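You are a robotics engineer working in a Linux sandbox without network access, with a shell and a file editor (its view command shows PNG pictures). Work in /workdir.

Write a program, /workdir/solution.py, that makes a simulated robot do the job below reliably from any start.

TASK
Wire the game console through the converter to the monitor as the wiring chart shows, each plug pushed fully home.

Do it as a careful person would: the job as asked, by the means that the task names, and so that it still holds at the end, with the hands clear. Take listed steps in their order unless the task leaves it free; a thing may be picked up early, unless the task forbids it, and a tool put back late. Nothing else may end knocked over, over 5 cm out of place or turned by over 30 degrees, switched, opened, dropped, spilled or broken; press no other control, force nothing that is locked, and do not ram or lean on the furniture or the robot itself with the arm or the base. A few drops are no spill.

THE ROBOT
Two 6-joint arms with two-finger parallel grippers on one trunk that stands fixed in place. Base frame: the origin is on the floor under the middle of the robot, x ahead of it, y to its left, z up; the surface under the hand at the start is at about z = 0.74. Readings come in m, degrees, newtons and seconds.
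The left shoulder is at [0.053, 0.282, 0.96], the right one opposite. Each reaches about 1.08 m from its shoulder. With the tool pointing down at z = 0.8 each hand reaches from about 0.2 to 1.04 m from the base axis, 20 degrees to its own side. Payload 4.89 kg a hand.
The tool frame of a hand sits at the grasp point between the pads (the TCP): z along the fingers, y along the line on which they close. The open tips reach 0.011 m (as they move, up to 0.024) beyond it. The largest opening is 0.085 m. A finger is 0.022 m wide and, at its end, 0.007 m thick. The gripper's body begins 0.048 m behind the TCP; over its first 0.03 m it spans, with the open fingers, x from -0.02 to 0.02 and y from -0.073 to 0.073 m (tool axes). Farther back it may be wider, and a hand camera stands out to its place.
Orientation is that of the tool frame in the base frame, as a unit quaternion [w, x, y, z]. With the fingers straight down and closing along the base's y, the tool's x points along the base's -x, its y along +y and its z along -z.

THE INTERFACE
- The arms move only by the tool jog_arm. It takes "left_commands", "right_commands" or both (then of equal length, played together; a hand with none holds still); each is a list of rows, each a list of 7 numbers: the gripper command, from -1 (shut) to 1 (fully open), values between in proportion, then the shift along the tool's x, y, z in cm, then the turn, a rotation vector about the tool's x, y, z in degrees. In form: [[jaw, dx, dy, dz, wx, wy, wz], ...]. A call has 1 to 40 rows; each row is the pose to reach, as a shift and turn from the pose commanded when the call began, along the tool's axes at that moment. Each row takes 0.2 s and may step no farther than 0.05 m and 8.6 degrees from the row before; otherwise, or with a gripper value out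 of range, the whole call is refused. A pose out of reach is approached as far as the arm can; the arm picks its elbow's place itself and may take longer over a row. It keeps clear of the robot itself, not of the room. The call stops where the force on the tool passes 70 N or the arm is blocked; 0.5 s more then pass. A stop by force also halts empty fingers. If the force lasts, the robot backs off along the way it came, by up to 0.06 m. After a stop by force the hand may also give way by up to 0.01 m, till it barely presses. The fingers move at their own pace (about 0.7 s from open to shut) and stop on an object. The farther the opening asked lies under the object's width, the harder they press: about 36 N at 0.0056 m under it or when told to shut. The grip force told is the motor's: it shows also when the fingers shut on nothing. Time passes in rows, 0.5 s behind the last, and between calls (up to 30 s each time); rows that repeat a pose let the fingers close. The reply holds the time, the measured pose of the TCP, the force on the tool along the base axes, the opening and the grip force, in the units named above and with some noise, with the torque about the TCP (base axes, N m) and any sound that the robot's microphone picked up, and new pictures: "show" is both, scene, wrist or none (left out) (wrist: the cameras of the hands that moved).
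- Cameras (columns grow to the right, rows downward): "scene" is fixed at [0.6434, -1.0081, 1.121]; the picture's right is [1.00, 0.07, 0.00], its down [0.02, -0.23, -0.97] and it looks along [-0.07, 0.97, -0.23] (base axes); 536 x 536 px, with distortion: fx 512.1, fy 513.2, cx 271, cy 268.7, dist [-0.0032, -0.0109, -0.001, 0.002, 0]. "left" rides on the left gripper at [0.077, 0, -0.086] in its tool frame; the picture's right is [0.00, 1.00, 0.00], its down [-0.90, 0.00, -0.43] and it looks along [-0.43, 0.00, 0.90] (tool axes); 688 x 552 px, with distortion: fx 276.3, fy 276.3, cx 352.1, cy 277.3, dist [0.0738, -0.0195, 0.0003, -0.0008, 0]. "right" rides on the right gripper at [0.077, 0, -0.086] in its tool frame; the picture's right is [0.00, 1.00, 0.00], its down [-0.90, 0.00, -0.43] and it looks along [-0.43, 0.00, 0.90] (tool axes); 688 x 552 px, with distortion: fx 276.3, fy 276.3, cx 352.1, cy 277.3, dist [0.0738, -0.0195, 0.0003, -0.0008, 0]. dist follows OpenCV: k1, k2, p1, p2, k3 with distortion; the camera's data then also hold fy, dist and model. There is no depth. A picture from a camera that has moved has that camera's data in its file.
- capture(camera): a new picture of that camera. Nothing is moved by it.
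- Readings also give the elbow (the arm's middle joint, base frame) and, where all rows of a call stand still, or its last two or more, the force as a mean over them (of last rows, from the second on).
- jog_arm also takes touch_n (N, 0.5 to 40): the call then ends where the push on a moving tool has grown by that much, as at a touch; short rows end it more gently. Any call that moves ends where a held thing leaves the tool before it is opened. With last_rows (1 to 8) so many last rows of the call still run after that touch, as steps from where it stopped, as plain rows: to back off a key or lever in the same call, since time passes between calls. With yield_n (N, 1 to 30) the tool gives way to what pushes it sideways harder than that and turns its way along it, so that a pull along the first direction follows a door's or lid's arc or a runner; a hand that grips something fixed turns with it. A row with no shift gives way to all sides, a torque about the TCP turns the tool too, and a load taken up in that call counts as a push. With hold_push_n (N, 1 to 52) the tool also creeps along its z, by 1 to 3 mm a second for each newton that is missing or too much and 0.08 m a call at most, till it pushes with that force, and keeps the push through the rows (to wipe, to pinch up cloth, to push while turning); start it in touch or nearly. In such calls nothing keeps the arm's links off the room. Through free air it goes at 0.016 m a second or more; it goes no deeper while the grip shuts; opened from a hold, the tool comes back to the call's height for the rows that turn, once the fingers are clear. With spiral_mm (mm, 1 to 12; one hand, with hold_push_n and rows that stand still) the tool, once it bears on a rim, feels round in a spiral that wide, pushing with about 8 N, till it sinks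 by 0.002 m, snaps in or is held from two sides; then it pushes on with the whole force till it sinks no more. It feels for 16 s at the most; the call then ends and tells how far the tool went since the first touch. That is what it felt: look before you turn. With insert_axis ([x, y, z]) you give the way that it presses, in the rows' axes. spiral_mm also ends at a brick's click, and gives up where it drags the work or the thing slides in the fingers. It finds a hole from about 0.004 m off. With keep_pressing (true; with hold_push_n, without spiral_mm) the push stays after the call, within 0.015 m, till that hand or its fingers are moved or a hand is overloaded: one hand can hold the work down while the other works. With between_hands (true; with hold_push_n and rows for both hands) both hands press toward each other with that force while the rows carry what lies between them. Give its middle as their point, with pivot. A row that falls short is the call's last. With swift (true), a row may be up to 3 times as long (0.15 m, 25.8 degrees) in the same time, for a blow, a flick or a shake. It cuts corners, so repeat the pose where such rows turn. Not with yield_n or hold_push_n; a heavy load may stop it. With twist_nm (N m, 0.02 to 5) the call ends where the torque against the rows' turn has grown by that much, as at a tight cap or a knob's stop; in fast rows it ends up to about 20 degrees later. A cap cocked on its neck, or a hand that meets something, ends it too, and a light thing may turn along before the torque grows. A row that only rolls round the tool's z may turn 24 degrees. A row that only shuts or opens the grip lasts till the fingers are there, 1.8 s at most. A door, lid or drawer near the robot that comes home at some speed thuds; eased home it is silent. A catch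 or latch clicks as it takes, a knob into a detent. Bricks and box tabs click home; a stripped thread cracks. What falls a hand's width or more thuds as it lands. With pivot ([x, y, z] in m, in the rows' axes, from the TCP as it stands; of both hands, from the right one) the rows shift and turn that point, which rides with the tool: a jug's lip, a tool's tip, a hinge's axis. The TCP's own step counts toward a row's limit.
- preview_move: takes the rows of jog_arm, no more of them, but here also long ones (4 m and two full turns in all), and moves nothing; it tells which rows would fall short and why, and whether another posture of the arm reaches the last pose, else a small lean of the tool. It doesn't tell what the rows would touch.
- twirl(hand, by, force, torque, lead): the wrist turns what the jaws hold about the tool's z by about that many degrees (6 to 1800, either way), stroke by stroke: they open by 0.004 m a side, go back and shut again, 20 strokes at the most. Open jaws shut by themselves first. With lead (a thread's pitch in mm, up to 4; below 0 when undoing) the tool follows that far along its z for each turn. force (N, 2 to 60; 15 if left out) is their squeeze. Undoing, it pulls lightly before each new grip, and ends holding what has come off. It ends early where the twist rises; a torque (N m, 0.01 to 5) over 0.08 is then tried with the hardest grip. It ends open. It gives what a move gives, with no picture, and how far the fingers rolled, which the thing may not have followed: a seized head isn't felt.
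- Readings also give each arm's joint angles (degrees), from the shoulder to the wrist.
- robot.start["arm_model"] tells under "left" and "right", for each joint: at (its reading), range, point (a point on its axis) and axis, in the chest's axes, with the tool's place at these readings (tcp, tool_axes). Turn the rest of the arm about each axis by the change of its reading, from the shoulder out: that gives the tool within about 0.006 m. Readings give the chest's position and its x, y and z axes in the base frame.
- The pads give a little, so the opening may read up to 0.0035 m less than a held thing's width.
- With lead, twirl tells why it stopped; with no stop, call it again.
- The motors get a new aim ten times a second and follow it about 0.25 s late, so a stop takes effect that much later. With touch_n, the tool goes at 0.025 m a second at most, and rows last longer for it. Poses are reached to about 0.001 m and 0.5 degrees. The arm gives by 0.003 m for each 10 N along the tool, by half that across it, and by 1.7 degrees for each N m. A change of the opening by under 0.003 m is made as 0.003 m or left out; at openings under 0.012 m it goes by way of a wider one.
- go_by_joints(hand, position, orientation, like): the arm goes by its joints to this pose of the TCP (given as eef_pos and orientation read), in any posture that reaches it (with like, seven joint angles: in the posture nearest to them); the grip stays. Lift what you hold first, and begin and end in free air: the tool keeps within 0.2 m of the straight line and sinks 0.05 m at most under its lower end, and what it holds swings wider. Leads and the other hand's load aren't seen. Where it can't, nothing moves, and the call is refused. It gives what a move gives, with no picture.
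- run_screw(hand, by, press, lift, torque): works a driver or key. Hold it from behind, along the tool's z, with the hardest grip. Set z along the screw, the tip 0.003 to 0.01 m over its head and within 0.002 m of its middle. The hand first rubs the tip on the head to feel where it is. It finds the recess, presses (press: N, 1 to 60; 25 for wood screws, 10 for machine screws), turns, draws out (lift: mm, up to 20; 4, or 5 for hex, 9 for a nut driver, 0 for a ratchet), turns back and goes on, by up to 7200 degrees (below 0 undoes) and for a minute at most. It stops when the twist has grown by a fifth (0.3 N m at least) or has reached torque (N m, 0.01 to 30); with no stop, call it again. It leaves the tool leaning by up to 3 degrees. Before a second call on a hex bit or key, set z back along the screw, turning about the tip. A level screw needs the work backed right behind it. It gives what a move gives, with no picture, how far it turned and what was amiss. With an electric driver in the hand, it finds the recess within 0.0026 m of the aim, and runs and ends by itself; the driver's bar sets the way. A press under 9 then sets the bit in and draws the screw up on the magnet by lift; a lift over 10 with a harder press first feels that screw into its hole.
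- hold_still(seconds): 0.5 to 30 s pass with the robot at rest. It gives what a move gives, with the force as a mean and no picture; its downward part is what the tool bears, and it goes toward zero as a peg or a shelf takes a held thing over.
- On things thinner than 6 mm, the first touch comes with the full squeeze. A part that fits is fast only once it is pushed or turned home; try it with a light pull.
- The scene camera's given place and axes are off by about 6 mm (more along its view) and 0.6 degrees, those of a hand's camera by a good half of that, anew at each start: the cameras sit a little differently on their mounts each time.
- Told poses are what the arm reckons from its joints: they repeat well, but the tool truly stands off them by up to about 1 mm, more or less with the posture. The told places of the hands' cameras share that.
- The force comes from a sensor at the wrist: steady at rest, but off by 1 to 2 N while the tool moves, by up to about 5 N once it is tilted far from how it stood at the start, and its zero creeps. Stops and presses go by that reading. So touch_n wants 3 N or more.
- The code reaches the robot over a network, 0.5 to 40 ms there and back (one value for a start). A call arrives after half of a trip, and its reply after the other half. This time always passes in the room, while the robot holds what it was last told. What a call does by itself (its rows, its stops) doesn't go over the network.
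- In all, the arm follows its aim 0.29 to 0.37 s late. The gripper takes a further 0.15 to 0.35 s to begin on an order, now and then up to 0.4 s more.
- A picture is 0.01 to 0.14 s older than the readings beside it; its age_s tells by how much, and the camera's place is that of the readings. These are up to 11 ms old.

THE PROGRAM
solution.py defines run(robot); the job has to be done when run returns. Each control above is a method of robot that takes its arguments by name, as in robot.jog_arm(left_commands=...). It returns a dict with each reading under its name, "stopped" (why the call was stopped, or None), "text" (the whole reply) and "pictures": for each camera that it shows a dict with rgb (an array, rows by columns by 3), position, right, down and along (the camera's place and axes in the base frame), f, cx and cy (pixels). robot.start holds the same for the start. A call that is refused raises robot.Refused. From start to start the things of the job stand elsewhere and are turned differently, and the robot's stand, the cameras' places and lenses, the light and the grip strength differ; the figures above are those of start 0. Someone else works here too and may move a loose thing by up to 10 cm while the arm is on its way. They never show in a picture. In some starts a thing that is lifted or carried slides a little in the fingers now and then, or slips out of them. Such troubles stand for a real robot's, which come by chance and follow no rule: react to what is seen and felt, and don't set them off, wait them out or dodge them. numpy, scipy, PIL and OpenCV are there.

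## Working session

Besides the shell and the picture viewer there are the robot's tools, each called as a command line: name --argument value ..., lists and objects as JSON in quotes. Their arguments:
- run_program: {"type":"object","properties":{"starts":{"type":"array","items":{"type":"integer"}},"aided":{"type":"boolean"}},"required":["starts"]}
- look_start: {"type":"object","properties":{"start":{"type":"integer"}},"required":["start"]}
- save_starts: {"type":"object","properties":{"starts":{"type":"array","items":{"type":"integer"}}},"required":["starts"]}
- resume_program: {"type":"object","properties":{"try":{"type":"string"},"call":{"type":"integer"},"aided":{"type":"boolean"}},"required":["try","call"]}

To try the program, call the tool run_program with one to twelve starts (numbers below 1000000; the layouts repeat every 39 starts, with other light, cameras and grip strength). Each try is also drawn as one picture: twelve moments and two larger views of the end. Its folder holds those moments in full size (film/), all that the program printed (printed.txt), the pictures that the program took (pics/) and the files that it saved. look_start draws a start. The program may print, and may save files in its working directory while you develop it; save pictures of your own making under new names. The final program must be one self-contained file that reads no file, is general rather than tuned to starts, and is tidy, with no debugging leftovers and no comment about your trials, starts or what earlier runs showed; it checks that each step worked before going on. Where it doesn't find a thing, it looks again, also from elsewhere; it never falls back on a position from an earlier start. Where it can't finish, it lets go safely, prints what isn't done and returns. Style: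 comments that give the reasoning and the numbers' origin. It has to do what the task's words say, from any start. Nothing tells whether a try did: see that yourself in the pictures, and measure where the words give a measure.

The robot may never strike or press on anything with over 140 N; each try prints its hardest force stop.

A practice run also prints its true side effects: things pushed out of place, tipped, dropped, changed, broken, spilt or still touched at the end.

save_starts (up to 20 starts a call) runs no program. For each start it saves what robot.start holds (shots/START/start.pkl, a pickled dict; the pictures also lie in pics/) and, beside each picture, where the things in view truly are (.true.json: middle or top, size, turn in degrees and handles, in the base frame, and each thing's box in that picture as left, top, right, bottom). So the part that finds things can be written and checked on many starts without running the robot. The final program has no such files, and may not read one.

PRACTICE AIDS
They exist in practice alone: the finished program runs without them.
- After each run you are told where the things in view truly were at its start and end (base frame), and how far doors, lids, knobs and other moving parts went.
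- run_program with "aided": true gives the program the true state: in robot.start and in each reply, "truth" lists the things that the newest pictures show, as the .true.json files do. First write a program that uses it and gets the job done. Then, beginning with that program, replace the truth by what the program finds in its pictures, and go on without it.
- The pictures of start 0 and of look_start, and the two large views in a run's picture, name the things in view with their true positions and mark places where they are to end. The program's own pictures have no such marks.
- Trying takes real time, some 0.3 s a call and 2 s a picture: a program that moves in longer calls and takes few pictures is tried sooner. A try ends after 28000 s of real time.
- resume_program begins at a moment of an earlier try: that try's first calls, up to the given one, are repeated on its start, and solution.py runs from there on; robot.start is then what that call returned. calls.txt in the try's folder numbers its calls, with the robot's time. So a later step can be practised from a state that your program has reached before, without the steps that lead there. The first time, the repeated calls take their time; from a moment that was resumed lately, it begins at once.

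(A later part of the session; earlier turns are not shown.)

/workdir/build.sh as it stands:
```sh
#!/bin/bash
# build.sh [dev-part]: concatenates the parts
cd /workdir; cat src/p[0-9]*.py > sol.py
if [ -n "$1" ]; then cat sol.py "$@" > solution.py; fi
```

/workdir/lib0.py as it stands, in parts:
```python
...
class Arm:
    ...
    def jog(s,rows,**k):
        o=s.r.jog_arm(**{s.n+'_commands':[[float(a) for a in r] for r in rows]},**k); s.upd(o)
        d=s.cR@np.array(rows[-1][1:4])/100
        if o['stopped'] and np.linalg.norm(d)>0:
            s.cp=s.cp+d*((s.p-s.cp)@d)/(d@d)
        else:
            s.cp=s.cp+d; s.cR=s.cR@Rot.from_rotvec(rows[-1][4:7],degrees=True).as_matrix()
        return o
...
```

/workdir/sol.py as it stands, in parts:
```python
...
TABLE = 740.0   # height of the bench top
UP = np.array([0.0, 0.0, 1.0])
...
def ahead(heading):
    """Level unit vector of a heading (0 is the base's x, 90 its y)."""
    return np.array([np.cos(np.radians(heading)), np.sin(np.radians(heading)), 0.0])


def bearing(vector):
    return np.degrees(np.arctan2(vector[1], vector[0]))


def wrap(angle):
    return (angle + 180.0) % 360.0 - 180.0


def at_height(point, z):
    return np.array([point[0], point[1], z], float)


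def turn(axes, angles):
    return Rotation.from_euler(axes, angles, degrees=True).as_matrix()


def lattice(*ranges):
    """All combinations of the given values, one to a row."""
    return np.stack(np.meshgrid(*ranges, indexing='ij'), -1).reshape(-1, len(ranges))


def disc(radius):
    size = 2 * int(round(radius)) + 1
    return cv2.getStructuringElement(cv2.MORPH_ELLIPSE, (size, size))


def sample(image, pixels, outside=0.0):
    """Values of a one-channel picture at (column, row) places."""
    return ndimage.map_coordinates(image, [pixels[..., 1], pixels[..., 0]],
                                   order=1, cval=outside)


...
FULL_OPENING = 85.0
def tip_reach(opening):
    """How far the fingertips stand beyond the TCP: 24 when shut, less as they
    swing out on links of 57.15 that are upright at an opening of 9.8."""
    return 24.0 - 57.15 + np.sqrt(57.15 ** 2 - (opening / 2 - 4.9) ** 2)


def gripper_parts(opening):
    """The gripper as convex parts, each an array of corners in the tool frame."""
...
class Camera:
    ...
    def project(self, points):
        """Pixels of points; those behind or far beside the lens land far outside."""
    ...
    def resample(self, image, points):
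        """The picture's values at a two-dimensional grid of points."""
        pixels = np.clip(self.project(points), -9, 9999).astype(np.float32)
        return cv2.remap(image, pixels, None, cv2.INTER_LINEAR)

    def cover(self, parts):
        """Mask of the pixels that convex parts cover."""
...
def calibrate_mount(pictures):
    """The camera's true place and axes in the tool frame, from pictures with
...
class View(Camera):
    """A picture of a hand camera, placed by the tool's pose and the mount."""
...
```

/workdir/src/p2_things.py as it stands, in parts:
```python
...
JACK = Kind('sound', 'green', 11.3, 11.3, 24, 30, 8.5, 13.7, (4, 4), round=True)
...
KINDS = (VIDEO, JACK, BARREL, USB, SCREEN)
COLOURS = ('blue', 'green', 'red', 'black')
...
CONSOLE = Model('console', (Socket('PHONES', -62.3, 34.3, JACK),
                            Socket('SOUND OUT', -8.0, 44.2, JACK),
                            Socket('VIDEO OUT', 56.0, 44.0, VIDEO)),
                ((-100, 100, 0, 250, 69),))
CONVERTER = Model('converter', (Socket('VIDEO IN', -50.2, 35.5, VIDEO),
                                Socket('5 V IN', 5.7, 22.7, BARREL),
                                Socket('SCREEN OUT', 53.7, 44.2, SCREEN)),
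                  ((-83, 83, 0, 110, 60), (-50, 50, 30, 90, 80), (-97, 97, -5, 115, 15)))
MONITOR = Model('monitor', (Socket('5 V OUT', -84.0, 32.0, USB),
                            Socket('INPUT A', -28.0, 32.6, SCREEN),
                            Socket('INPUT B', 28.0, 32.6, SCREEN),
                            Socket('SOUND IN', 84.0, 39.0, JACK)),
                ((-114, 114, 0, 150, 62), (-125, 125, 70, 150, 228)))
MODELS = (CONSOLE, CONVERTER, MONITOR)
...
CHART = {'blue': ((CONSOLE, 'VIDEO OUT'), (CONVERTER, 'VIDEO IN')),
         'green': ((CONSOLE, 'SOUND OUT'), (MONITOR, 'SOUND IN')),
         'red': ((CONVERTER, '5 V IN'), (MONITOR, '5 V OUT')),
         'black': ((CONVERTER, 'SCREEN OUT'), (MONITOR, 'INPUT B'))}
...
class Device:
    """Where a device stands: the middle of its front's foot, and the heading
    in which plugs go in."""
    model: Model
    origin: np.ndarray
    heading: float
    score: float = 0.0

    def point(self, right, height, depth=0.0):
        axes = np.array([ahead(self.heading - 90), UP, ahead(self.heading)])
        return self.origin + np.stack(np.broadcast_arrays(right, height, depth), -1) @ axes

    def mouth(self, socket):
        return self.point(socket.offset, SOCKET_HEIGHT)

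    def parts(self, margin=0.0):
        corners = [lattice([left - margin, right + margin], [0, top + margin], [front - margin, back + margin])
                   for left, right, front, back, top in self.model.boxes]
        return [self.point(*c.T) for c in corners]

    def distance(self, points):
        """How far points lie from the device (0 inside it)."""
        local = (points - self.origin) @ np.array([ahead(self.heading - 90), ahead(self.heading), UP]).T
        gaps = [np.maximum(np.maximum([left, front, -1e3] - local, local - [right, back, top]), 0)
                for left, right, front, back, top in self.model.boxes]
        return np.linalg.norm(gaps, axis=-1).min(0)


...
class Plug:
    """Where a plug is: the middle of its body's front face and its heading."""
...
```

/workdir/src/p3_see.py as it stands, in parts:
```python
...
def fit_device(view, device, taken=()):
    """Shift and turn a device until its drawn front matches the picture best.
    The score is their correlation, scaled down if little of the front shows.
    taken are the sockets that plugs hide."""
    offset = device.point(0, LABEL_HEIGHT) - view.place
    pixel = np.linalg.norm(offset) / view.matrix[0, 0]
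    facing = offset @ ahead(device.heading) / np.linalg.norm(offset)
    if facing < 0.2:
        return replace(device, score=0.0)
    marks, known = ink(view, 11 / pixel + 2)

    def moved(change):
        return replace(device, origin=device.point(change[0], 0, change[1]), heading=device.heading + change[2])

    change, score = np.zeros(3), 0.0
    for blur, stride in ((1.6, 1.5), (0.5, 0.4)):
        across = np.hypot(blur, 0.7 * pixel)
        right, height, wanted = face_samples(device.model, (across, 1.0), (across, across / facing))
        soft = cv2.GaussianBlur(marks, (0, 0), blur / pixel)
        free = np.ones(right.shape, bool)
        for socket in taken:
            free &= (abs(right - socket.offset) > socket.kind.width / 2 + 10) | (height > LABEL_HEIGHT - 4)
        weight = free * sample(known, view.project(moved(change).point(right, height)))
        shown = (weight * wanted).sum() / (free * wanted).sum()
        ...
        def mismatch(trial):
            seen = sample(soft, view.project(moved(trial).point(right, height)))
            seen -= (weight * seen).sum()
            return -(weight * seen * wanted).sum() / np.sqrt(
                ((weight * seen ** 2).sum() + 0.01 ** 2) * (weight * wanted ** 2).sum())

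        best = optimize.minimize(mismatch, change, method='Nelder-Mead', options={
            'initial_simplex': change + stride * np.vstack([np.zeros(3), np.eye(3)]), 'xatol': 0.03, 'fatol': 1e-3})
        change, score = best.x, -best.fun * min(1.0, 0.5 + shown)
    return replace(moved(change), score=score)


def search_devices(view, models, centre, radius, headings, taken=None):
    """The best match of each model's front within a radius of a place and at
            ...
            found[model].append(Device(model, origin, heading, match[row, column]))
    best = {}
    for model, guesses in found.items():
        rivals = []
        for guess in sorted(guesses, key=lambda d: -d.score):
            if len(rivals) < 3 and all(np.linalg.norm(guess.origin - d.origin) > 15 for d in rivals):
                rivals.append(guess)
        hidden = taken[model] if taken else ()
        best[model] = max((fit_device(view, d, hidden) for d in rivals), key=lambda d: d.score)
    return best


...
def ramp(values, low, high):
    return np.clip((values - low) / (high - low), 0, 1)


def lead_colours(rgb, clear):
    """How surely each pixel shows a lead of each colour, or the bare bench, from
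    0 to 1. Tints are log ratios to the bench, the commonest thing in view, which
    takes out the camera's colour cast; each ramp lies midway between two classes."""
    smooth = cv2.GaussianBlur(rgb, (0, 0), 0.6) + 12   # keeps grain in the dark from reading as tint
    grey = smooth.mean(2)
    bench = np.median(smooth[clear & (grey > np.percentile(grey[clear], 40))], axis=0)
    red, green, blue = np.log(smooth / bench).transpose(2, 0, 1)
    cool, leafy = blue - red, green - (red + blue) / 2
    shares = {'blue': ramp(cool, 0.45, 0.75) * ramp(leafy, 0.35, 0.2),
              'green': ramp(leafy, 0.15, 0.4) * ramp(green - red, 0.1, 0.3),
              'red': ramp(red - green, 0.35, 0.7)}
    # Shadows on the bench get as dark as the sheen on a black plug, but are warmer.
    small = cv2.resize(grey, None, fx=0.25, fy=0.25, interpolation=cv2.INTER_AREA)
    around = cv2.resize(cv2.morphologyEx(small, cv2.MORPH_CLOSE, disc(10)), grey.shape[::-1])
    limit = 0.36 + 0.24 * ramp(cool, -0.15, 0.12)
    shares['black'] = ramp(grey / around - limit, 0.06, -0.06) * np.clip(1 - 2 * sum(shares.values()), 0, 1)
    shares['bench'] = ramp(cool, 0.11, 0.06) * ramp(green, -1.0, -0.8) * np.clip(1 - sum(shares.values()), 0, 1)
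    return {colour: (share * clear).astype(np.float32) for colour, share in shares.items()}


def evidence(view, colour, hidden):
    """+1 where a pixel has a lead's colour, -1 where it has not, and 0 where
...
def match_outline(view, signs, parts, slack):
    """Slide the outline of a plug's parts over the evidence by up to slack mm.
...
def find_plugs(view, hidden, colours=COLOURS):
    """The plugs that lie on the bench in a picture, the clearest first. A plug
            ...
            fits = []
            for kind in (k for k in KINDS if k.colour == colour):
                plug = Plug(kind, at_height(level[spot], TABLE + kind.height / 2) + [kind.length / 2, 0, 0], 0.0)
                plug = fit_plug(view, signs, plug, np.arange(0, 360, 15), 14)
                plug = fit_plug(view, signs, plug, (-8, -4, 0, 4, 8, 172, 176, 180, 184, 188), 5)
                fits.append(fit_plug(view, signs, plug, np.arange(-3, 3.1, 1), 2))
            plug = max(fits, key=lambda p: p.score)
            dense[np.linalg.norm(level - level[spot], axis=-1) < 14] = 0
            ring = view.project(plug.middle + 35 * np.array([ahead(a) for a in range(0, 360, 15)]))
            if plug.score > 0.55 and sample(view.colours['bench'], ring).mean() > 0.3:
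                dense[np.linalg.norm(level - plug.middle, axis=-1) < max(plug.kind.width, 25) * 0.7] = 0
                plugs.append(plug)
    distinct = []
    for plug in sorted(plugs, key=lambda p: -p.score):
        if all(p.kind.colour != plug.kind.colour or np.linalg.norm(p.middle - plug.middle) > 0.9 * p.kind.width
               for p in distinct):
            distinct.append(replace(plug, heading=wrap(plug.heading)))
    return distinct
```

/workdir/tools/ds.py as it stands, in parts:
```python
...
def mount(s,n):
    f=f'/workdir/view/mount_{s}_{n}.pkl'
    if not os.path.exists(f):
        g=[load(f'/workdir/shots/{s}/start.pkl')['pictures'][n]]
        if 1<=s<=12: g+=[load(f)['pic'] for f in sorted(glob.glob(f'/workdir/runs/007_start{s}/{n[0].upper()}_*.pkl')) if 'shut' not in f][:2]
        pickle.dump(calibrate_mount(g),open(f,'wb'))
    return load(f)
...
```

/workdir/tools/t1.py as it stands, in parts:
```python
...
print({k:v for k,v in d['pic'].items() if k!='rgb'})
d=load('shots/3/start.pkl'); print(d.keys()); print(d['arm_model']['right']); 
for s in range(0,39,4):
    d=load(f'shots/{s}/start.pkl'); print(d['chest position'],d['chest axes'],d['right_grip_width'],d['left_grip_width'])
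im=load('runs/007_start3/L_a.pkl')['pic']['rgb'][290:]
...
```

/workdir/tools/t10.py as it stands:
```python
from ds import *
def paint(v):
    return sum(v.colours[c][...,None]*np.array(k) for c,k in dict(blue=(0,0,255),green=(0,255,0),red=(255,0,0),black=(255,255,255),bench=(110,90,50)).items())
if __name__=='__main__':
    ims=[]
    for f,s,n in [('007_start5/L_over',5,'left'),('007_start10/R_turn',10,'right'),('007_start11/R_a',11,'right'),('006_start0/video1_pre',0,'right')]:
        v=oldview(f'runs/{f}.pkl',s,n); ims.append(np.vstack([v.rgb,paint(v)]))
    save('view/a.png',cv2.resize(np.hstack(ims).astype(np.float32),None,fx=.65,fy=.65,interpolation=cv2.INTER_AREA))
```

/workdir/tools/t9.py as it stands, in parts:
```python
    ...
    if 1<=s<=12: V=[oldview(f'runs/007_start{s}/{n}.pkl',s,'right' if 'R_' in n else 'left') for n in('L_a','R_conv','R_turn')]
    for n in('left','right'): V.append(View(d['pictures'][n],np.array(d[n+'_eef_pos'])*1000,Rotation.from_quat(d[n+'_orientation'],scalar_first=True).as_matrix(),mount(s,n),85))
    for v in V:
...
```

```bash
cd /workdir; python - <<'E'
s=open('src/p3_see.py').read()
s=s.replace("""    shares['black'] = ramp(grey / around - limit, 0.06, -0.06) * np.clip(1 - 2 * sum(shares.values()), 0, 1)
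    shares['bench'] = ramp(cool, 0.11, 0.06) * ramp(green, -1.0, -0.8) * np.clip(1 - sum(shares.values()), 0, 1)
""","""    tinted = cv2.dilate(np.minimum(2 * sum(shares.values()), 1), disc(1))
    shares['black'] = ramp(grey / around - limit, 0.06, -0.06) * (1 - tinted)
""").replace("shows a lead of each colour, or the bare bench, from\n    0 to 1. Tints","shows a lead of each colour, from 0 to 1.\n    Tints")
s=s.replace("""            ring = view.project(plug.middle + 35 * np.array([ahead(a) for a in range(0, 360, 15)]))
            if plug.score > 0.55 and sample(view.colours['bench'], ring).mean() > 0.3:
""","""            if plug.score > 0.5:
""")
s=s.replace("""        change, score = best.x, -best.fun * min(1.0, 0.5 + shown)
    return replace(moved(change), score=score)""","""        change = best.x
    return replace(moved(change), score=-best.fun, shown=shown)""").replace("    change, score = np.zeros(3), 0.0\n","    change = np.zeros(3)\n")
s=s.replace("The score is their correlation, scaled down if little of the front shows.\n    taken are","The score is their correlation; taken are")
s=s.replace("for d in rivals), key=lambda d: d.score)","for d in rivals),\n                          key=lambda d: d.score * min(1.0, 0.4 + d.shown))")
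open('src/p3_see.py','w').write(s)
s=open('src/p2_things.py').read()
s=s.replace("""    heading: float
    score: float = 0.0

    def point(self, right""","""    heading: float
    score: float = 0.0   # how well the front matched when last seen
    shown: float = 0.0   # and how much of it was in view

    def point(self, right""")
open('src/p2_things.py','w').write(s)
E
sed -i "s/,bench=(110,90,50)//" tools/t10.py
cat > src/p4_arm.py <<'E'


# ------------------------------------------------------------------- the arms

FLIP = np.diag([-1.0, 1.0, -1.0])


@dataclass(frozen=True)
class Pose:
    """A pose of the tool. At lean 0 the fingers point down, the camera is behind
    them and a held plug points along the heading; a lean swings the fingertips
    ahead. Headings are not wrapped, since the wrist has an end stop."""
    place: np.ndarray
    heading: float
    lean: float = 0.0
    roll: float = 0.0

    @property
    def axes(self):
        return turn('ZYX', [self.heading, -self.lean, self.roll]) @ FLIP

    def moved(self, forward=0.0, left=0.0, up=0.0):
        shift = forward * ahead(self.heading) + left * ahead(self.heading + 90) + up * UP
        return replace(self, place=self.place + shift)

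    def at_least(self, height):
        """The same pose, raised if the TCP is less than this high above the bench."""
        return replace(self, place=at_height(self.place, max(self.place[2], TABLE + height)))

    def towards(self, other, share):
        return Pose(*((1 - share) * a + share * b for a, b in zip(vars(self).values(), vars(other).values())))

    def angle_to(self, other):
        return np.linalg.norm([self.heading - other.heading, self.lean - other.lean, self.roll - other.roll])


class Arm:
    """One arm: its readings, its reach and its moves."""

    def __init__(self, robot, side):
        self.robot, self.side = robot, side
        model = robot.start['arm_model'][side]
        chest, chest_axes = 1000 * np.array(robot.start['chest position']), np.array(robot.start['chest axes'])
        self.rest = np.array(model['at'])
        self.limits = np.array(model['range'])
        self.pivots = chest + 1000 * np.array(model['point']) @ chest_axes
        self.shafts = np.array(model['axis']) @ chest_axes
        self.base = self.pivots[0]
        self.pose = Pose(self.base, 0.0)
        self.read(robot.start)
        self.first_pose = self.pose
        self.jaw = 1.0
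        self.mount, self.open_pictures = None, [robot.start['pictures'][side]]

    def read(self, reply):
        self.reply = reply
        axes = Rotation.from_quat(np.roll(reply[self.side + '_orientation'], -1)).as_matrix()
        heading, pitch, roll = Rotation.from_matrix(axes @ FLIP).as_euler('ZYX', degrees=True)
        self.pose = Pose(1000 * np.array(reply[self.side + '_eef_pos']),
                         self.pose.heading + wrap(heading - self.pose.heading), -pitch, roll)
        self.force = np.array(reply[self.side + '_force'])
        self.opening = 1000 * reply[self.side + '_grip_width']

    def straight_heading(self, place):
        """The heading that leaves the wrist in the middle of its range at a place."""
        return bearing(place - self.base)

    def joint_places(self, pose):
        """Where the joints are with the tool at a pose, or None if the arm does
        not get there with some bend left in the elbow and some play in each joint."""
        def chain(angles):
            steps = Rotation.from_rotvec(self.shafts * (angles - self.rest)[:, None], degrees=True).as_matrix()
            axes, shift, places = np.eye(3), np.zeros(3), []
            for pivot, step in zip(self.pivots, steps):
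                places.append(axes @ pivot + shift)
                axes = axes @ step
                shift = places[-1] - axes @ pivot
            return np.array(places), axes @ self.first_pose.place + shift, axes @ self.first_pose.axes

        def miss(angles):
            _, place, axes = chain(angles)
            return np.r_[place - pose.place, 100 * (axes - wanted).ravel()]

        wanted = pose.axes
        swing = wrap(bearing(pose.place - self.base) - bearing(self.first_pose.place - self.base))
        guess = self.rest.copy()
        guess[0] += swing * self.shafts[0, 2]
        guess[6] += (pose.heading - self.first_pose.heading - swing) * self.shafts[6, 2]
        solution = optimize.least_squares(miss, guess, method='lm', xtol=1e-4, max_nfev=300)
        play = np.minimum(solution.x - self.limits[:, 0], self.limits[:, 1] - solution.x)
        if np.linalg.norm(solution.fun) > 1 or (np.delete(play, 2) < 2).any() or solution.x[3] < 18:
            return None
        return chain(solution.x)[0]

    def move(self, *poses, step=45.0, opening=None, **options):
        """Go through poses in rows of 0.2 s that are step mm and 8 degrees long at
        most. Rows count from the pose as measured, so errors do not add up.
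        Returns False if the move was stopped."""
        if opening is not None:
            self.jaw = float(np.clip(2 * opening / FULL_OPENING - 1, -1, 1))
        path, start = [], self.pose
        for end in poses:
            count = max(1, np.ceil(np.linalg.norm(end.place - start.place) / step), np.ceil(start.angle_to(end) / 7.5))
            path += [start.towards(end, share) for share in np.arange(1, count + 1) / count]
            start = end
        while path:
            count = 1   # a call takes 40 rows, and its turns must stay under half a circle
            while count < min(len(path), 39) and self.pose.angle_to(path[count]) < 170:
                count += 1
            axes = self.pose.axes
            rows = [[self.jaw, *((pose.place - self.pose.place) @ axes / 10).tolist(),
                     *Rotation.from_matrix(axes.T @ pose.axes).as_rotvec(degrees=True).tolist()]
                    for pose in path[:count]]
            path = path[count:]
            self.jog(rows + rows[-1:], **options)
            if self.reply['stopped']:
                return False
        return True

    def jog(self, rows, **options):
        self.read(self.robot.jog_arm(**{self.side + '_commands': rows}, **options))

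    def settle(self, pose):
        """Take out what a longer move has left of the way to a pose."""
        for _ in range(2):
            if np.linalg.norm(pose.place - self.pose.place) > 0.5 or pose.angle_to(self.pose) > 0.4:
                self.move(pose)

    def grip(self, opening):
        """Only work the fingers; such a row lasts until they are there."""
        self.jaw = float(np.clip(2 * opening / FULL_OPENING - 1, -1, 1))
        self.jog([[self.jaw, 0, 0, 0, 0, 0, 0]])

    def look(self):
        """A picture at rest. The first ones with open fingers also calibrate the camera."""
        self.jog([[self.jaw, 0, 0, 0, 0, 0, 0]] * 2, show='wrist')
        picture = self.reply['pictures'][self.side]
        if self.opening > FULL_OPENING - 0.5 and len(self.open_pictures) < 4:
            self.open_pictures.append(picture)
            self.mount = calibrate_mount(self.open_pictures)
        return View(picture, self.pose.place, self.pose.axes, self.mount, self.opening)


@functools.lru_cache
def hand_points(opening):
    """Points all over the hand in the tool frame: the gripper, the camera's
    housing, the box opposite it and the wrist above them."""
    parts = gripper_parts(opening) + [lattice([40, 100], [-22, 22], [-120, -85]),
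                                      lattice([-55, -30], [-20, 20], [-125, -88]),
                                      lattice([-40, 40], [-40, 40], [-290, -100])]
    points = np.vstack([(part[:, None] + part[None]).reshape(-1, 3) / 2 for part in parts])
    return points[np.unique(np.round(points / 5), axis=0, return_index=True)[1]]
E
cat > src/p5_job.py <<'E'


# -------------------------------------------------------------------- the job

GRIP_BACK = 15.0      # the pads' middle lies this far behind a plug's front: 4 mm stay free
TIP_GAP = 1.5         # between the fingertips and the bench in a grasp
TRAVEL_HEIGHT = 110   # of the TCP: the fingertips pass over the devices and all cords


class Setback(Exception):
    """A step did not work; the hand is empty and the step can be tried afresh."""


@dataclass(frozen=True)
class Port:
    """A socket that the chart wants a plug in."""
    model: Model
    socket: Socket

    def __str__(self):
        return f'{self.model.name} {self.socket.label}'


PORTS = {colour: [Port(model, next(s for s in model.sockets if s.label == label)) for model, label in ends]
         for colour, ends in CHART.items()}


@dataclass(frozen=True)
class Hold:
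    """How a plug sits in the hand: the tool's lean with the plug level, and the
    plug's front in the tool frame."""
    kind: Kind
    lean: float
    front: np.ndarray

    @classmethod
    def planned(cls, kind, lean):
        reach, sin, cos = tip_reach(kind.width), np.sin(np.radians(lean)), np.cos(np.radians(lean))
        above = TIP_GAP + reach * cos + 11 * abs(sin) - kind.height / 2
        return cls(kind, lean, np.array([GRIP_BACK + reach * sin, 0, -above]) @ Pose(UP, 0, lean).axes)

    def pose(self, front, heading):
        """The tool's pose that puts the plug's front at a place."""
        pose = Pose(front, heading, self.lean)
        return replace(pose, place=front - pose.axes @ self.front)

    def front_at(self, pose):
        return pose.place + pose.axes @ self.front

    def parts_at(self, pose, pitch=0.0):
        axes = turn('ZYX', [pose.heading, self.lean - pose.lean - pitch, pose.roll])
        grip = np.array([GRIP_BACK, 0, 0])
        pivot = self.front_at(pose) - turn('ZY', [pose.heading, self.lean - pose.lean]) @ grip
        return [pivot + (part + grip) @ axes.T for part in self.kind.parts()]


class Wiring:
    def __init__(self, robot):
        self.robot = robot
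        self.arms = [Arm(robot, 'right'), Arm(robot, 'left')]
        self.arm = None        # the one at work; the other is parked
        self.devices = {}
        self.loose = []        # plugs seen lying on the bench
        self.seated = set()    # ports that hold their plug

    # -- getting about

    def room(self, pose, opening):
        """The least distance between the hand and a device."""
        points = pose.place + hand_points(round(opening)) @ pose.axes.T
        return min((device.distance(points).min() for device in self.devices.values()), default=np.inf)

    def reaches(self, arm, pose):
        """Whether an arm gets to a pose with its wrist and forearm (60 mm in
        radius) clear of the devices."""
        joints = arm.joint_places(pose)
        if joints is None:
            return False
        spots = np.vstack([joints[4:], (2 * joints[4] + joints[3]) / 3])
        return all(device.distance(spots).min() > 65 for device in self.devices.values())

    def unwrapped(self, arm, pose):
        middle = arm.straight_heading(pose.place)
        return replace(pose, heading=middle + wrap(pose.heading - middle))

    def park(self, arm):
        """Draw a hand back over its own shoulder, swung 45 degrees outward."""
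        heading = bearing(arm.first_pose.place - arm.base) + 45 * np.sign(arm.base[1])
        parked = Pose(at_height(arm.base + 320 * ahead(heading), TABLE + 400), heading)
        arm.move(arm.pose.at_least(TRAVEL_HEIGHT), arm.pose.at_least(280), parked, opening=FULL_OPENING)

    def use(self, arm):
        if arm is not self.arm:
            self.park(next(other for other in self.arms if other is not arm))
            self.arm = arm

    def travel(self, pose, opening=None, height=TRAVEL_HEIGHT):
        """Go up, over and down to a pose, as low as the devices allow."""
        arm = self.arm
        for level in (height, height + 50, height + 100, 290):
            start, end = arm.pose.at_least(level), pose.at_least(level)
            if all(self.room(start.towards(end, share), max(arm.opening, opening or 0)) > 10
                   for share in np.linspace(0, 1, 15)):
                break
        if start.place[2] > arm.pose.place[2] + 1 and opening is not None:
            arm.move(start)   # the fingers change their opening only once they are up
        done = arm.move(start, end, pose, opening=opening)
        if done and np.linalg.norm(arm.pose.place - pose.place) > 4:
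            done = arm.move(pose)
        return done and np.linalg.norm(arm.pose.place - pose.place) < 4 and arm.pose.angle_to(pose) < 3

    def look_from(self, pose):
        """A picture with open fingers from a pose, or from as near it as an arm gets."""
        for pull in (0, 50, 100):
            for arm in sorted(self.arms, key=lambda a: a is not self.arm):
                outward = at_height(pose.place - arm.base, 0)
                shift = np.sign(550 - np.linalg.norm(outward)) * pull * outward / np.linalg.norm(outward)
                near = self.unwrapped(arm, replace(pose, place=pose.place + shift))
                if self.reaches(arm, near) and self.room(near, FULL_OPENING) > 15:
                    self.use(arm)
                    self.travel(near, FULL_OPENING, TRAVEL_HEIGHT if len(self.devices) == len(MODELS) else 270)
                    return arm.look()
        return None

    # -- looking

    def taken(self):
        return {model: [port.socket for port in self.seated if port.model is model] for model in MODELS}

    def find_devices(self):
        """Look over the bench until each device's front has been seen whole. The
        hands start above the work, so the search starts between them."""
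        middle = at_height(sum(arm.first_pose.place for arm in self.arms) / 2, TABLE + 270)
        for swing, aside, back in ((20, 0, 60), (20, -150, 60), (20, 150, 60), (-20, 0, 60), (60, 0, 60),
                                   (20, 0, -60), (-20, -150, 0), (60, 150, 0), (20, 0, 160)):
            missing = [model for model in MODELS if model not in self.devices]
            if not missing:
                break
            pose = Pose(middle, swing, 25)
            if self.devices:   # the devices stand in a row, some 220 mm apart
                known = next(iter(self.devices.values()))
                along = 220 * (MODELS.index(missing[0]) - MODELS.index(known.model))
                pose = Pose(known.point(along, 270, -150), known.heading + swing - 20, 25)
            view = self.look_from(pose.moved(-back, aside / 2 if self.devices else aside))
            if view is None:
                continue
            facing = self.arm.pose.heading
            found = search_devices(view, missing, view.place + 300 * ahead(facing), 420,
                                   facing + np.arange(-54, 55, 2), self.taken())
            for device in sorted(found.values(), key=lambda d: -d.score):
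                inside = device.point(np.arange(-70, 71, 10), 30, 10)
                if (device.score > 0.86 and device.shown > 0.85
                        and all(other.distance(inside).min() > 0 for other in self.devices.values())):
                    self.devices[device.model] = device
        return len(self.devices) == len(MODELS)

    def seated_plug(self, port):
        device = self.devices[port.model]
        return Plug(port.socket.kind, device.mouth(port.socket), device.heading)

    def hidden(self, view):
        """Where devices and the plugs in them stand in a picture."""
        parts = [part for device in self.devices.values() for part in device.parts(2)]
        plugs = view.cover([part for port in self.seated for part in self.seated_plug(port).parts()])
        return (view.cover(parts) | cv2.dilate(plugs, disc(3))) > 0

    def row_frame(self):
        """A stand-in device that spans the row, to give places along it and before it."""
        left, right = (self.devices[model].origin for model in (CONSOLE, MONITOR))
        heading = bearing(right - left) + 90
        middle = (left + right) / 2
        depth = (self.devices[CONVERTER].origin - middle) @ ahead(heading)
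        return Device(CONVERTER, middle + depth * ahead(heading), heading)

    def note_plugs(self, view, colours=COLOURS):
        """Replace what is known of loose plugs by what a picture shows."""
        hidden = self.hidden(view)
        sure = (view.clear & ~hidden).astype(np.float32)
        row = self.row_frame()
        seen = [plug for plug in find_plugs(view, hidden, colours) if np.linalg.norm(plug.front - row.origin) < 520]
        kept = [plug for plug in self.loose
                if plug.kind.colour not in colours or sample(sure, view.project(plug.parts()[0])).mean() < 0.9]
        self.loose = []
        for plug in sorted(seen + kept, key=lambda p: -p.score):
            if all(p.kind.colour != plug.kind.colour or np.linalg.norm(p.middle - plug.middle) > 0.9 * p.kind.width
                   for p in self.loose):
                self.loose.append(plug)
        return seen

    def candidates(self, kind):
        """The loose plugs of a kind: the clearest ones, as many as are still needed."""
        needed = sum(port.socket.kind is kind and port not in self.seated for port in PORTS[kind.colour])
        return [plug for plug in self.loose if plug.kind is kind][:needed], needed

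    def survey(self, kinds):
        """Look over the bench before the row until the plugs of these kinds are clear."""
        row = self.row_frame()
        for along, out, height, swing in ((0, 190, 270, 0), (-170, 150, 210, 0), (170, 150, 210, 0),
                                          (-120, 300, 230, -20), (120, 300, 230, 20),
                                          (-280, 120, 230, 50), (280, 120, 230, -50)):
            if all(len(plugs) == needed and all(p.score > 0.66 for p in plugs)
                   for plugs, needed in map(self.candidates, kinds)):
                return
            view = self.look_from(Pose(row.point(along, height, -out), row.heading + swing, 10))
            if view is not None:
                self.note_plugs(view)

    # -- taking a plug

    def choose_plug(self, port):
        """Of two like plugs, the one that keeps the lead from crossing itself:
        the plug on the left, seen from the cord, goes to the left socket."""
        kind = port.socket.kind
        self.survey([kind])
        plugs, _ = self.candidates(kind)
        if not plugs:
            raise Setback(f'no loose {kind.name} plug in sight')
        if len(plugs) == 2:
            pointing = bearing(ahead(plugs[0].heading) + ahead(plugs[1].heading))
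            plugs.sort(key=lambda plug: -plug.front @ ahead(pointing + 90))
            return plugs[PORTS[kind.colour].index(port)]
        return plugs[0]

    def plan(self, plug, port):
        """An arm and a hold with which it reaches both the plug and the socket."""
        device = self.devices[port.model]
        for lean in (0, 10, 20, 30):
            for arm in sorted(self.arms, key=lambda a: a is not self.arm):
                hold = Hold.planned(plug.kind, lean)
                grasp = self.unwrapped(arm, hold.pose(plug.front, plug.heading))
                home = self.unwrapped(arm, hold.pose(device.mouth(port.socket), device.heading))
                if all(self.reaches(arm, pose) for pose in (grasp, grasp.moved(up=60), home.moved(8))):
                    return arm, hold
        raise Setback(f'no arm reaches both the plug and {port}')

    def inspect(self, plug, hold):
        """Look closely at a plug from above and behind, with the fingers set to take
        it, until it lies where the hand expects it."""
        for _ in range(3):
            grasp = self.unwrapped(self.arm, hold.pose(plug.front, plug.heading))
            opening = plug.kind.width + 10
            above = [replace(grasp, lean=0).moved(forward, 0, up)
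                     for up in (65, 90, 130) for forward in (35, 10, -15)]
            pose = next((p for p in above if self.room(p, opening) > 8 and self.reaches(self.arm, p)), None)
            if pose is None or not self.travel(pose, opening):
                raise Setback('cannot get above the plug')
            view = self.arm.look()
            seen = [p for p in self.note_plugs(view) if p.kind is plug.kind]
            nearest = min(seen, key=lambda p: np.linalg.norm(p.middle - plug.middle), default=None)
            if nearest is None or np.linalg.norm(nearest.middle - plug.middle) > 120:
                raise Setback('the plug is no longer there')
            steady = np.linalg.norm(nearest.middle - plug.middle) < 20 and abs(wrap(nearest.heading - plug.heading)) < 20
            plug = nearest
            if steady:
                break
        return plug, view

    def landing(self, plug, view, hold):
        """Where the fingers can come down without catching a cord, as (forward,
        left, opening) in the plug's frame. If they cannot do so round the plug,
        they land on a free spot before or behind it and sweep their way to it."""
        kind = plug.kind
        forward, left = np.meshgrid(np.arange(-110.0, 91), np.arange(-60.0, 61))
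        own = cv2.dilate(view.cover(plug.parts()), disc(4)) > 0
        leads = sum(view.colours[c] * (~own if c == kind.colour else 1) for c in COLOURS) * ~self.hidden(view)
        leads = cv2.morphologyEx(leads.astype(np.float32), cv2.MORPH_OPEN, disc(1))
        ground = plug.point(forward, left) + (3 - kind.height / 2) * UP
        clutter = view.resample(leads, ground) > 0.5
        unseen = view.resample(view.clear.astype(np.float32), ground) < 0.5

        def count(mask, x0, x1, middle, inner, outer):
            return mask[(forward >= x0) & (forward <= x1) & (abs(left - middle) >= inner) & (abs(left - middle) <= outer)].sum()

        grip = -GRIP_BACK
        covered = count(clutter, grip, kind.tip, 0, 0, kind.width / 2) > 6
        for opening in (kind.width + 10, kind.width + 6):
            if not covered and count(clutter, grip - 13, grip + 13, 0, 0, opening / 2 + 8) <= 6:
                return grip, 0.0, opening
        grasp = self.unwrapped(self.arm, hold.pose(plug.front, plug.heading))
        options = []
        for x in np.arange(kind.tip + 15, kind.tip + 46, 5):
            for y in np.arange(-15, 16, 3):
                options.append((count(clutter, x - 13, x + 13, y, 0, 9.5) + 0.1 * count(unseen, x - 13, x + 13, y, 0, 9.5)
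                                + 0.2 * (x - kind.tip) + 0.5 * abs(y), x, y, 0.0))
        for x in np.arange(-kind.length - 20, -kind.length - 41, -5):
            cord = view.resample(view.colours[kind.colour], ground)[:, abs(forward[0] - x) <= 11].mean(1) * (abs(left[:, 0]) < 15)
            y = cord @ left[:, 0] / (cord.sum() + 1e-6)
            others = clutter & (view.resample(view.colours[kind.colour], ground) < 0.3)
            options.append((count(clutter, x - 13, x + 13, y, 4.5, 14) + count(others, x - 13, x + 13, y, 0, 4.5)
                            + 15 + 0.2 * (-x - kind.length) + 100 * covered, x, y, 10.0))
        for _, x, y, opening in sorted(options):
            spot = grasp.moved(x - grip, y)
            if self.room(spot, kind.width + 10) > 3 and self.reaches(self.arm, spot):
                return x, y, opening
        return grip, 0.0, kind.width + 6

    def pick(self, plug, hold):
        """Grip a plug where it lies."""
        arm, kind = self.arm, plug.kind
        plug, view = self.inspect(plug, hold)
        forward, left, opening = self.landing(plug, view, hold)
        grasp = self.unwrapped(arm, hold.pose(plug.front, plug.heading))
        spot = grasp.moved(forward + GRIP_BACK, left)
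        if min(self.room(grasp, max(opening, kind.width + 6)), self.room(spot, opening)) < 1:
            raise Setback('the plug lies too near a device')
        arm.move(spot.moved(up=45), spot.moved(up=16), step=25, opening=opening)
        if not arm.move(spot, step=4, touch_n=8):
            arm.move(arm.pose.moved(up=40))
            raise Setback('something is under the fingers')
        if opening < kind.width:
            arm.grip(kind.width + 8)
            arm.move(grasp.moved(forward + GRIP_BACK), grasp, step=8)
        self.loose.remove(plug)
        arm.grip(0)
        if abs(arm.opening - kind.width) > 1.5:
            arm.grip(kind.width + 10)
            arm.move(arm.pose.moved(up=40))
            raise Setback('the fingers did not close on the plug')
        # The pads centre the plug; along its length and in height it stays where it lay.
        front = (plug.front - arm.pose.place) @ arm.pose.axes
        return replace(hold, front=front * [1, 0, 1])

    # -- plugging it in

    def held_offset(self, view, hold):
        """How well the held plug matches its expected outline, and by how much it
        seems to sit further ahead in the fingers."""
        signs = evidence(view, hold.kind.colour, np.zeros(view.shape, bool))
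        parts = hold.parts_at(self.arm.pose)
        score, shift = match_outline(view, signs, parts, 14)
        middle = parts[0].mean(0)
        along = turn('ZY', [self.arm.pose.heading, hold.lean - self.arm.pose.lean])[:, 0]
        per_mm = view.project(middle + along) - view.project(middle)
        return score, shift @ per_mm / (per_mm @ per_mm)

    def insert(self, hold, port):
        arm, kind = self.arm, hold.kind
        device = self.devices[port.model]
        home = self.unwrapped(arm, hold.pose(device.mouth(port.socket), device.heading))
        watch = replace(home, lean=max(home.lean, 12)).moved(-kind.tip - 22, 0, 45)
        self.travel(watch, height=80)
        view = arm.look()
        self.held_offset(view, hold)
        seen = fit_device(view, device, self.taken()[port.model])
        if seen.score > 0.7:
            device = self.devices[port.model] = seen
        home = self.unwrapped(arm, hold.pose(device.mouth(port.socket), device.heading))
        ready = home.moved(-kind.tip - 7)
        arm.move(ready.moved(-4, 0, 8), ready, step=20)
        arm.settle(ready)
        return self.push(hold, home)

    def push(self, hold, home):
        arm = self.arm
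        arm.move(home.moved(8), step=1.5, touch_n=22)
        short = (home.place - arm.pose.place) @ ahead(home.heading)
        snapped = 'snap' in str(arm.reply.get('heard'))
        if not snapped:
            arm.move(home.moved(-hold.kind.tip - 4), step=5)
            arm.settle(home.moved(-hold.kind.tip - 4))
            arm.jog([[arm.jaw, 0, 0, 0, 0, 0, 0]] * 5, hold_push_n=26, spiral_mm=5,
                    insert_axis=(ahead(home.heading) @ arm.pose.axes).tolist())
            snapped = 'snap' in str(arm.reply.get('heard'))
        return snapped

    def let_go(self, kind):
        """Ease off the push, so that the hand does not spring forward, and lift away."""
        arm = self.arm
        load = -arm.force @ ahead(arm.pose.heading)
        if load > 6:
            arm.move(arm.pose.moved(-0.15 * (load - 3)))
        arm.grip(kind.width + 10)
        arm.move(arm.pose.moved(-3, 0, 30), step=15)

    def connect(self, port):
        plug = self.choose_plug(port)
        arm, hold = self.plan(plug, port)
        self.use(arm)
        if arm.mount is None:
            self.look_from(Pose(at_height(plug.front, TABLE + 200), self.row_frame().heading))
        hold = self.pick(plug, hold)
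        done = self.insert(hold, port)
        if not done:
            arm.move(arm.pose.moved(-25), arm.pose.moved(-70), arm.pose.moved(-70, 0, -32), step=10)
        self.let_go(hold.kind)
        if not done:
            raise Setback('the plug did not go in')
        self.seated.add(port)

    def work(self):
        if not self.find_devices():
            return
        self.survey(KINDS)
        for colour, end in ORDER:
            port = PORTS[colour][end]
            for _ in range(3):
                try:
                    self.connect(port)
                    break
                except Setback as setback:
                    print(f'{port}: {setback}')
        self.look_from(Pose(self.row_frame().point(0, 270, -190), self.row_frame().heading, 20))


ORDER = [('black', 0), ('black', 1), ('red', 0), ('red', 1), ('blue', 1), ('blue', 0), ('green', 0), ('green', 1)]


def run(robot):
    Wiring(robot).work()
E
cat > src/dev.py <<'E'


# ---- development hooks (not part of the final program)
import pickle as _pk, sys as _sys, traceback as _tb
_LOG = open('log.txt', 'w'); _V = []; _N = [0]; _T = [0]
_print = print
def log(*a):
    _print(f'[{_N[0]} t{_T[0]:.0f}]', *a, file=_LOG, flush=True)
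def print(*a):
    log('PRINT', *a); _print(*a)
def _r(x, n=1): return np.round(np.asarray(x, float), n).tolist()
def _f(x):
    if isinstance(x, Pose): return f'P{_r(x.place)} h{x.heading:.1f} l{x.lean:.1f}'
    if isinstance(x, Plug): return f'<{x.kind.name} {_r(x.front[:2])} h{x.heading:.0f} s{x.score:.2f}>'
    if isinstance(x, Device): return f'<{x.model.name} {_r(x.origin[:2])} h{x.heading:.1f} s{x.score:.2f} v{x.shown:.2f}>'
    if isinstance(x, Hold): return f'H({x.kind.name} l{x.lean} {_r(x.front)})'
    if isinstance(x, View): return f'view{getattr(x, "n", "")}'
    if isinstance(x, Arm): return x.side
    if isinstance(x, (Kind, Model)): return x.name
    if isinstance(x, Socket): return x.label
    if isinstance(x, Wiring): return ''
    if isinstance(x, dict): return ' '.join(_f(v) for v in x.values())
    if isinstance(x, (list, tuple, set)): return '(' + ' '.join(_f(v) for v in x) + ')'
    if isinstance(x, np.ndarray): return str(_r(x)) if x.size < 7 else 'arr'
    if isinstance(x, (float, np.floating)): return f'{x:.2f}'
    return str(x)
def _wrap(owner, name, args=True):
    g = globals()
    f = g.get(name) if owner is None else getattr(owner, name, None)
    if f is None: return
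    def w(*a, **k):
        r = f(*a, **k); log(name, _f(a) if args else '', '->', _f(r)); return r
    if owner is None: g[name] = w
    else: setattr(owner, name, w)
for _n in 'choose_plug plan inspect landing pick held_offset insert push note_plugs plug_gap carry check_seated set_down pull_clear aim'.split(): _wrap(Wiring, _n)
_wrap(None, 'search_devices', False); _wrap(None, 'fit_device', False)
_jog = Arm.jog
def _jog2(self, rows, **o):
    _jog(self, rows, **o); r = self.reply; _N[0] += 1; _T[0] = r['t']
    f = self.force @ turn('z', self.pose.heading)
    log('  jog', self.side[0], len(rows), {k: (_r(v, 2) if not isinstance(v, str) else v) for k, v in o.items()} or '', _f(self.pose), 'F', _r(f), 'w', _r(self.opening), (r['stopped'] or '')[:130],
        {k: v for k, v in r.items() if not k.startswith(('left', 'right', 'chest')) and k not in ('t', 'text', 'stopped', 'pictures', 'truth')} or '')
    if 'spiral_mm' in o: log(r['text'].split('chest axes')[-1].split('\n', 1)[-1])
Arm.jog = _jog2
_look = Arm.look
_JOB = [None]
def _look2(self):
    v = _look(self); v.n = len(_V); pic = self.reply['pictures'][self.side]; J = _JOB[0]
    cv2.imwrite(f'v{v.n:03d}.png', pic['rgb'][..., ::-1])
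    _V.append(dict(pic={k: x for k, x in pic.items() if k != 'rgb'}, tcp=v.tcp, axes=v.tool_axes, mount=self.mount, w=v.opening, call=_N[0], by=_sys._getframe(1).f_code.co_name,
                   side=self.side, pose=tuple(vars(self.pose).values()), truth=self.reply.get('truth'),
                   devices=[(d.model.name, d.origin, d.heading) for d in J.devices.values()], seated=[str(p) for p in J.seated]))
    _pk.dump(_V, open('views.pkl', 'wb')); log('VIEW', v.n, _V[-1]['by'])
    return v
Arm.look = _look2
_init = Wiring.__init__
def _init2(self, robot):
    _init(self, robot); _JOB[0] = self
Wiring.__init__ = _init2
_run = run
def run(robot):
    try: _run(robot)
    except Exception:
        log(_tb.format_exc()); _print(_tb.format_exc()[-600:])
    _print('t', _T[0], 'seated', len(_JOB[0].seated))
E
./build.sh src/dev.py; cat > tools/t11.py <<'E'
from ds import *
import time
class R: pass
r=R(); r.start=load('shots/0/start.pkl'); W=Wiring(r)
for a in W.arms:
  for p in [Pose(np.array([543.,47,765]),-81),Pose(np.array([916.,-200,790]),38),Pose(np.array([980.,-200,790]),38),Pose(np.array([980.,-200,790]),38,20),Pose(np.array([600.,-50,765]),200)]:
    t=time.time(); j=a.joint_places(p); print(a.side,None if j is None else np.round(j[3:]).tolist(),round(time.time()-t,3))
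print(len(hand_points(30)), Hold.planned(JACK,0),Hold.planned(JACK,20).pose(np.array([0,0,TABLE+5.65]),0))
E
python tools/t11.py; df -h /workdir | tail -1
```

```text
right [[291.0, -264.0, 1281.0], [527.0, -114.0, 1007.0], [459.0, -7.0, 1007.0], [543.0, 47.0, 907.0]] 0.006
right [[450.0, -374.0, 1123.0], [829.0, -336.0, 1032.0], [817.0, -210.0, 1032.0], [916.0, -200.0, 932.0]] 0.005
right None 0.006
right [[454.0, -397.0, 1118.0], [824.0, -382.0, 989.0], [819.0, -255.0, 989.0], [942.0, -230.0, 924.0]] 0.004
right None 0.004
left [[278.0, 311.0, 1308.0], [506.0, 204.0, 1007.0], [452.0, 89.0, 1007.0], [543.0, 47.0, 907.0]] 0.004
left None 0.006
left None 0.007
left None 0.008
left None 0.004
864 Hold(kind=Kind(name='sound', colour='green', width=11.3, height=11.3, straight=24, length=30, tail=8.5, tip=13.7, mouth=(4, 4), round=True), lean=0, front=array([-15.        ,   0.        ,  19.84507853])) Pose(place=array([-23.2068002,   0.       , 767.8102198]), heading=0, lean=20, roll=0.0)
/dev/vda        252G  2.0G   80G   3% /
```

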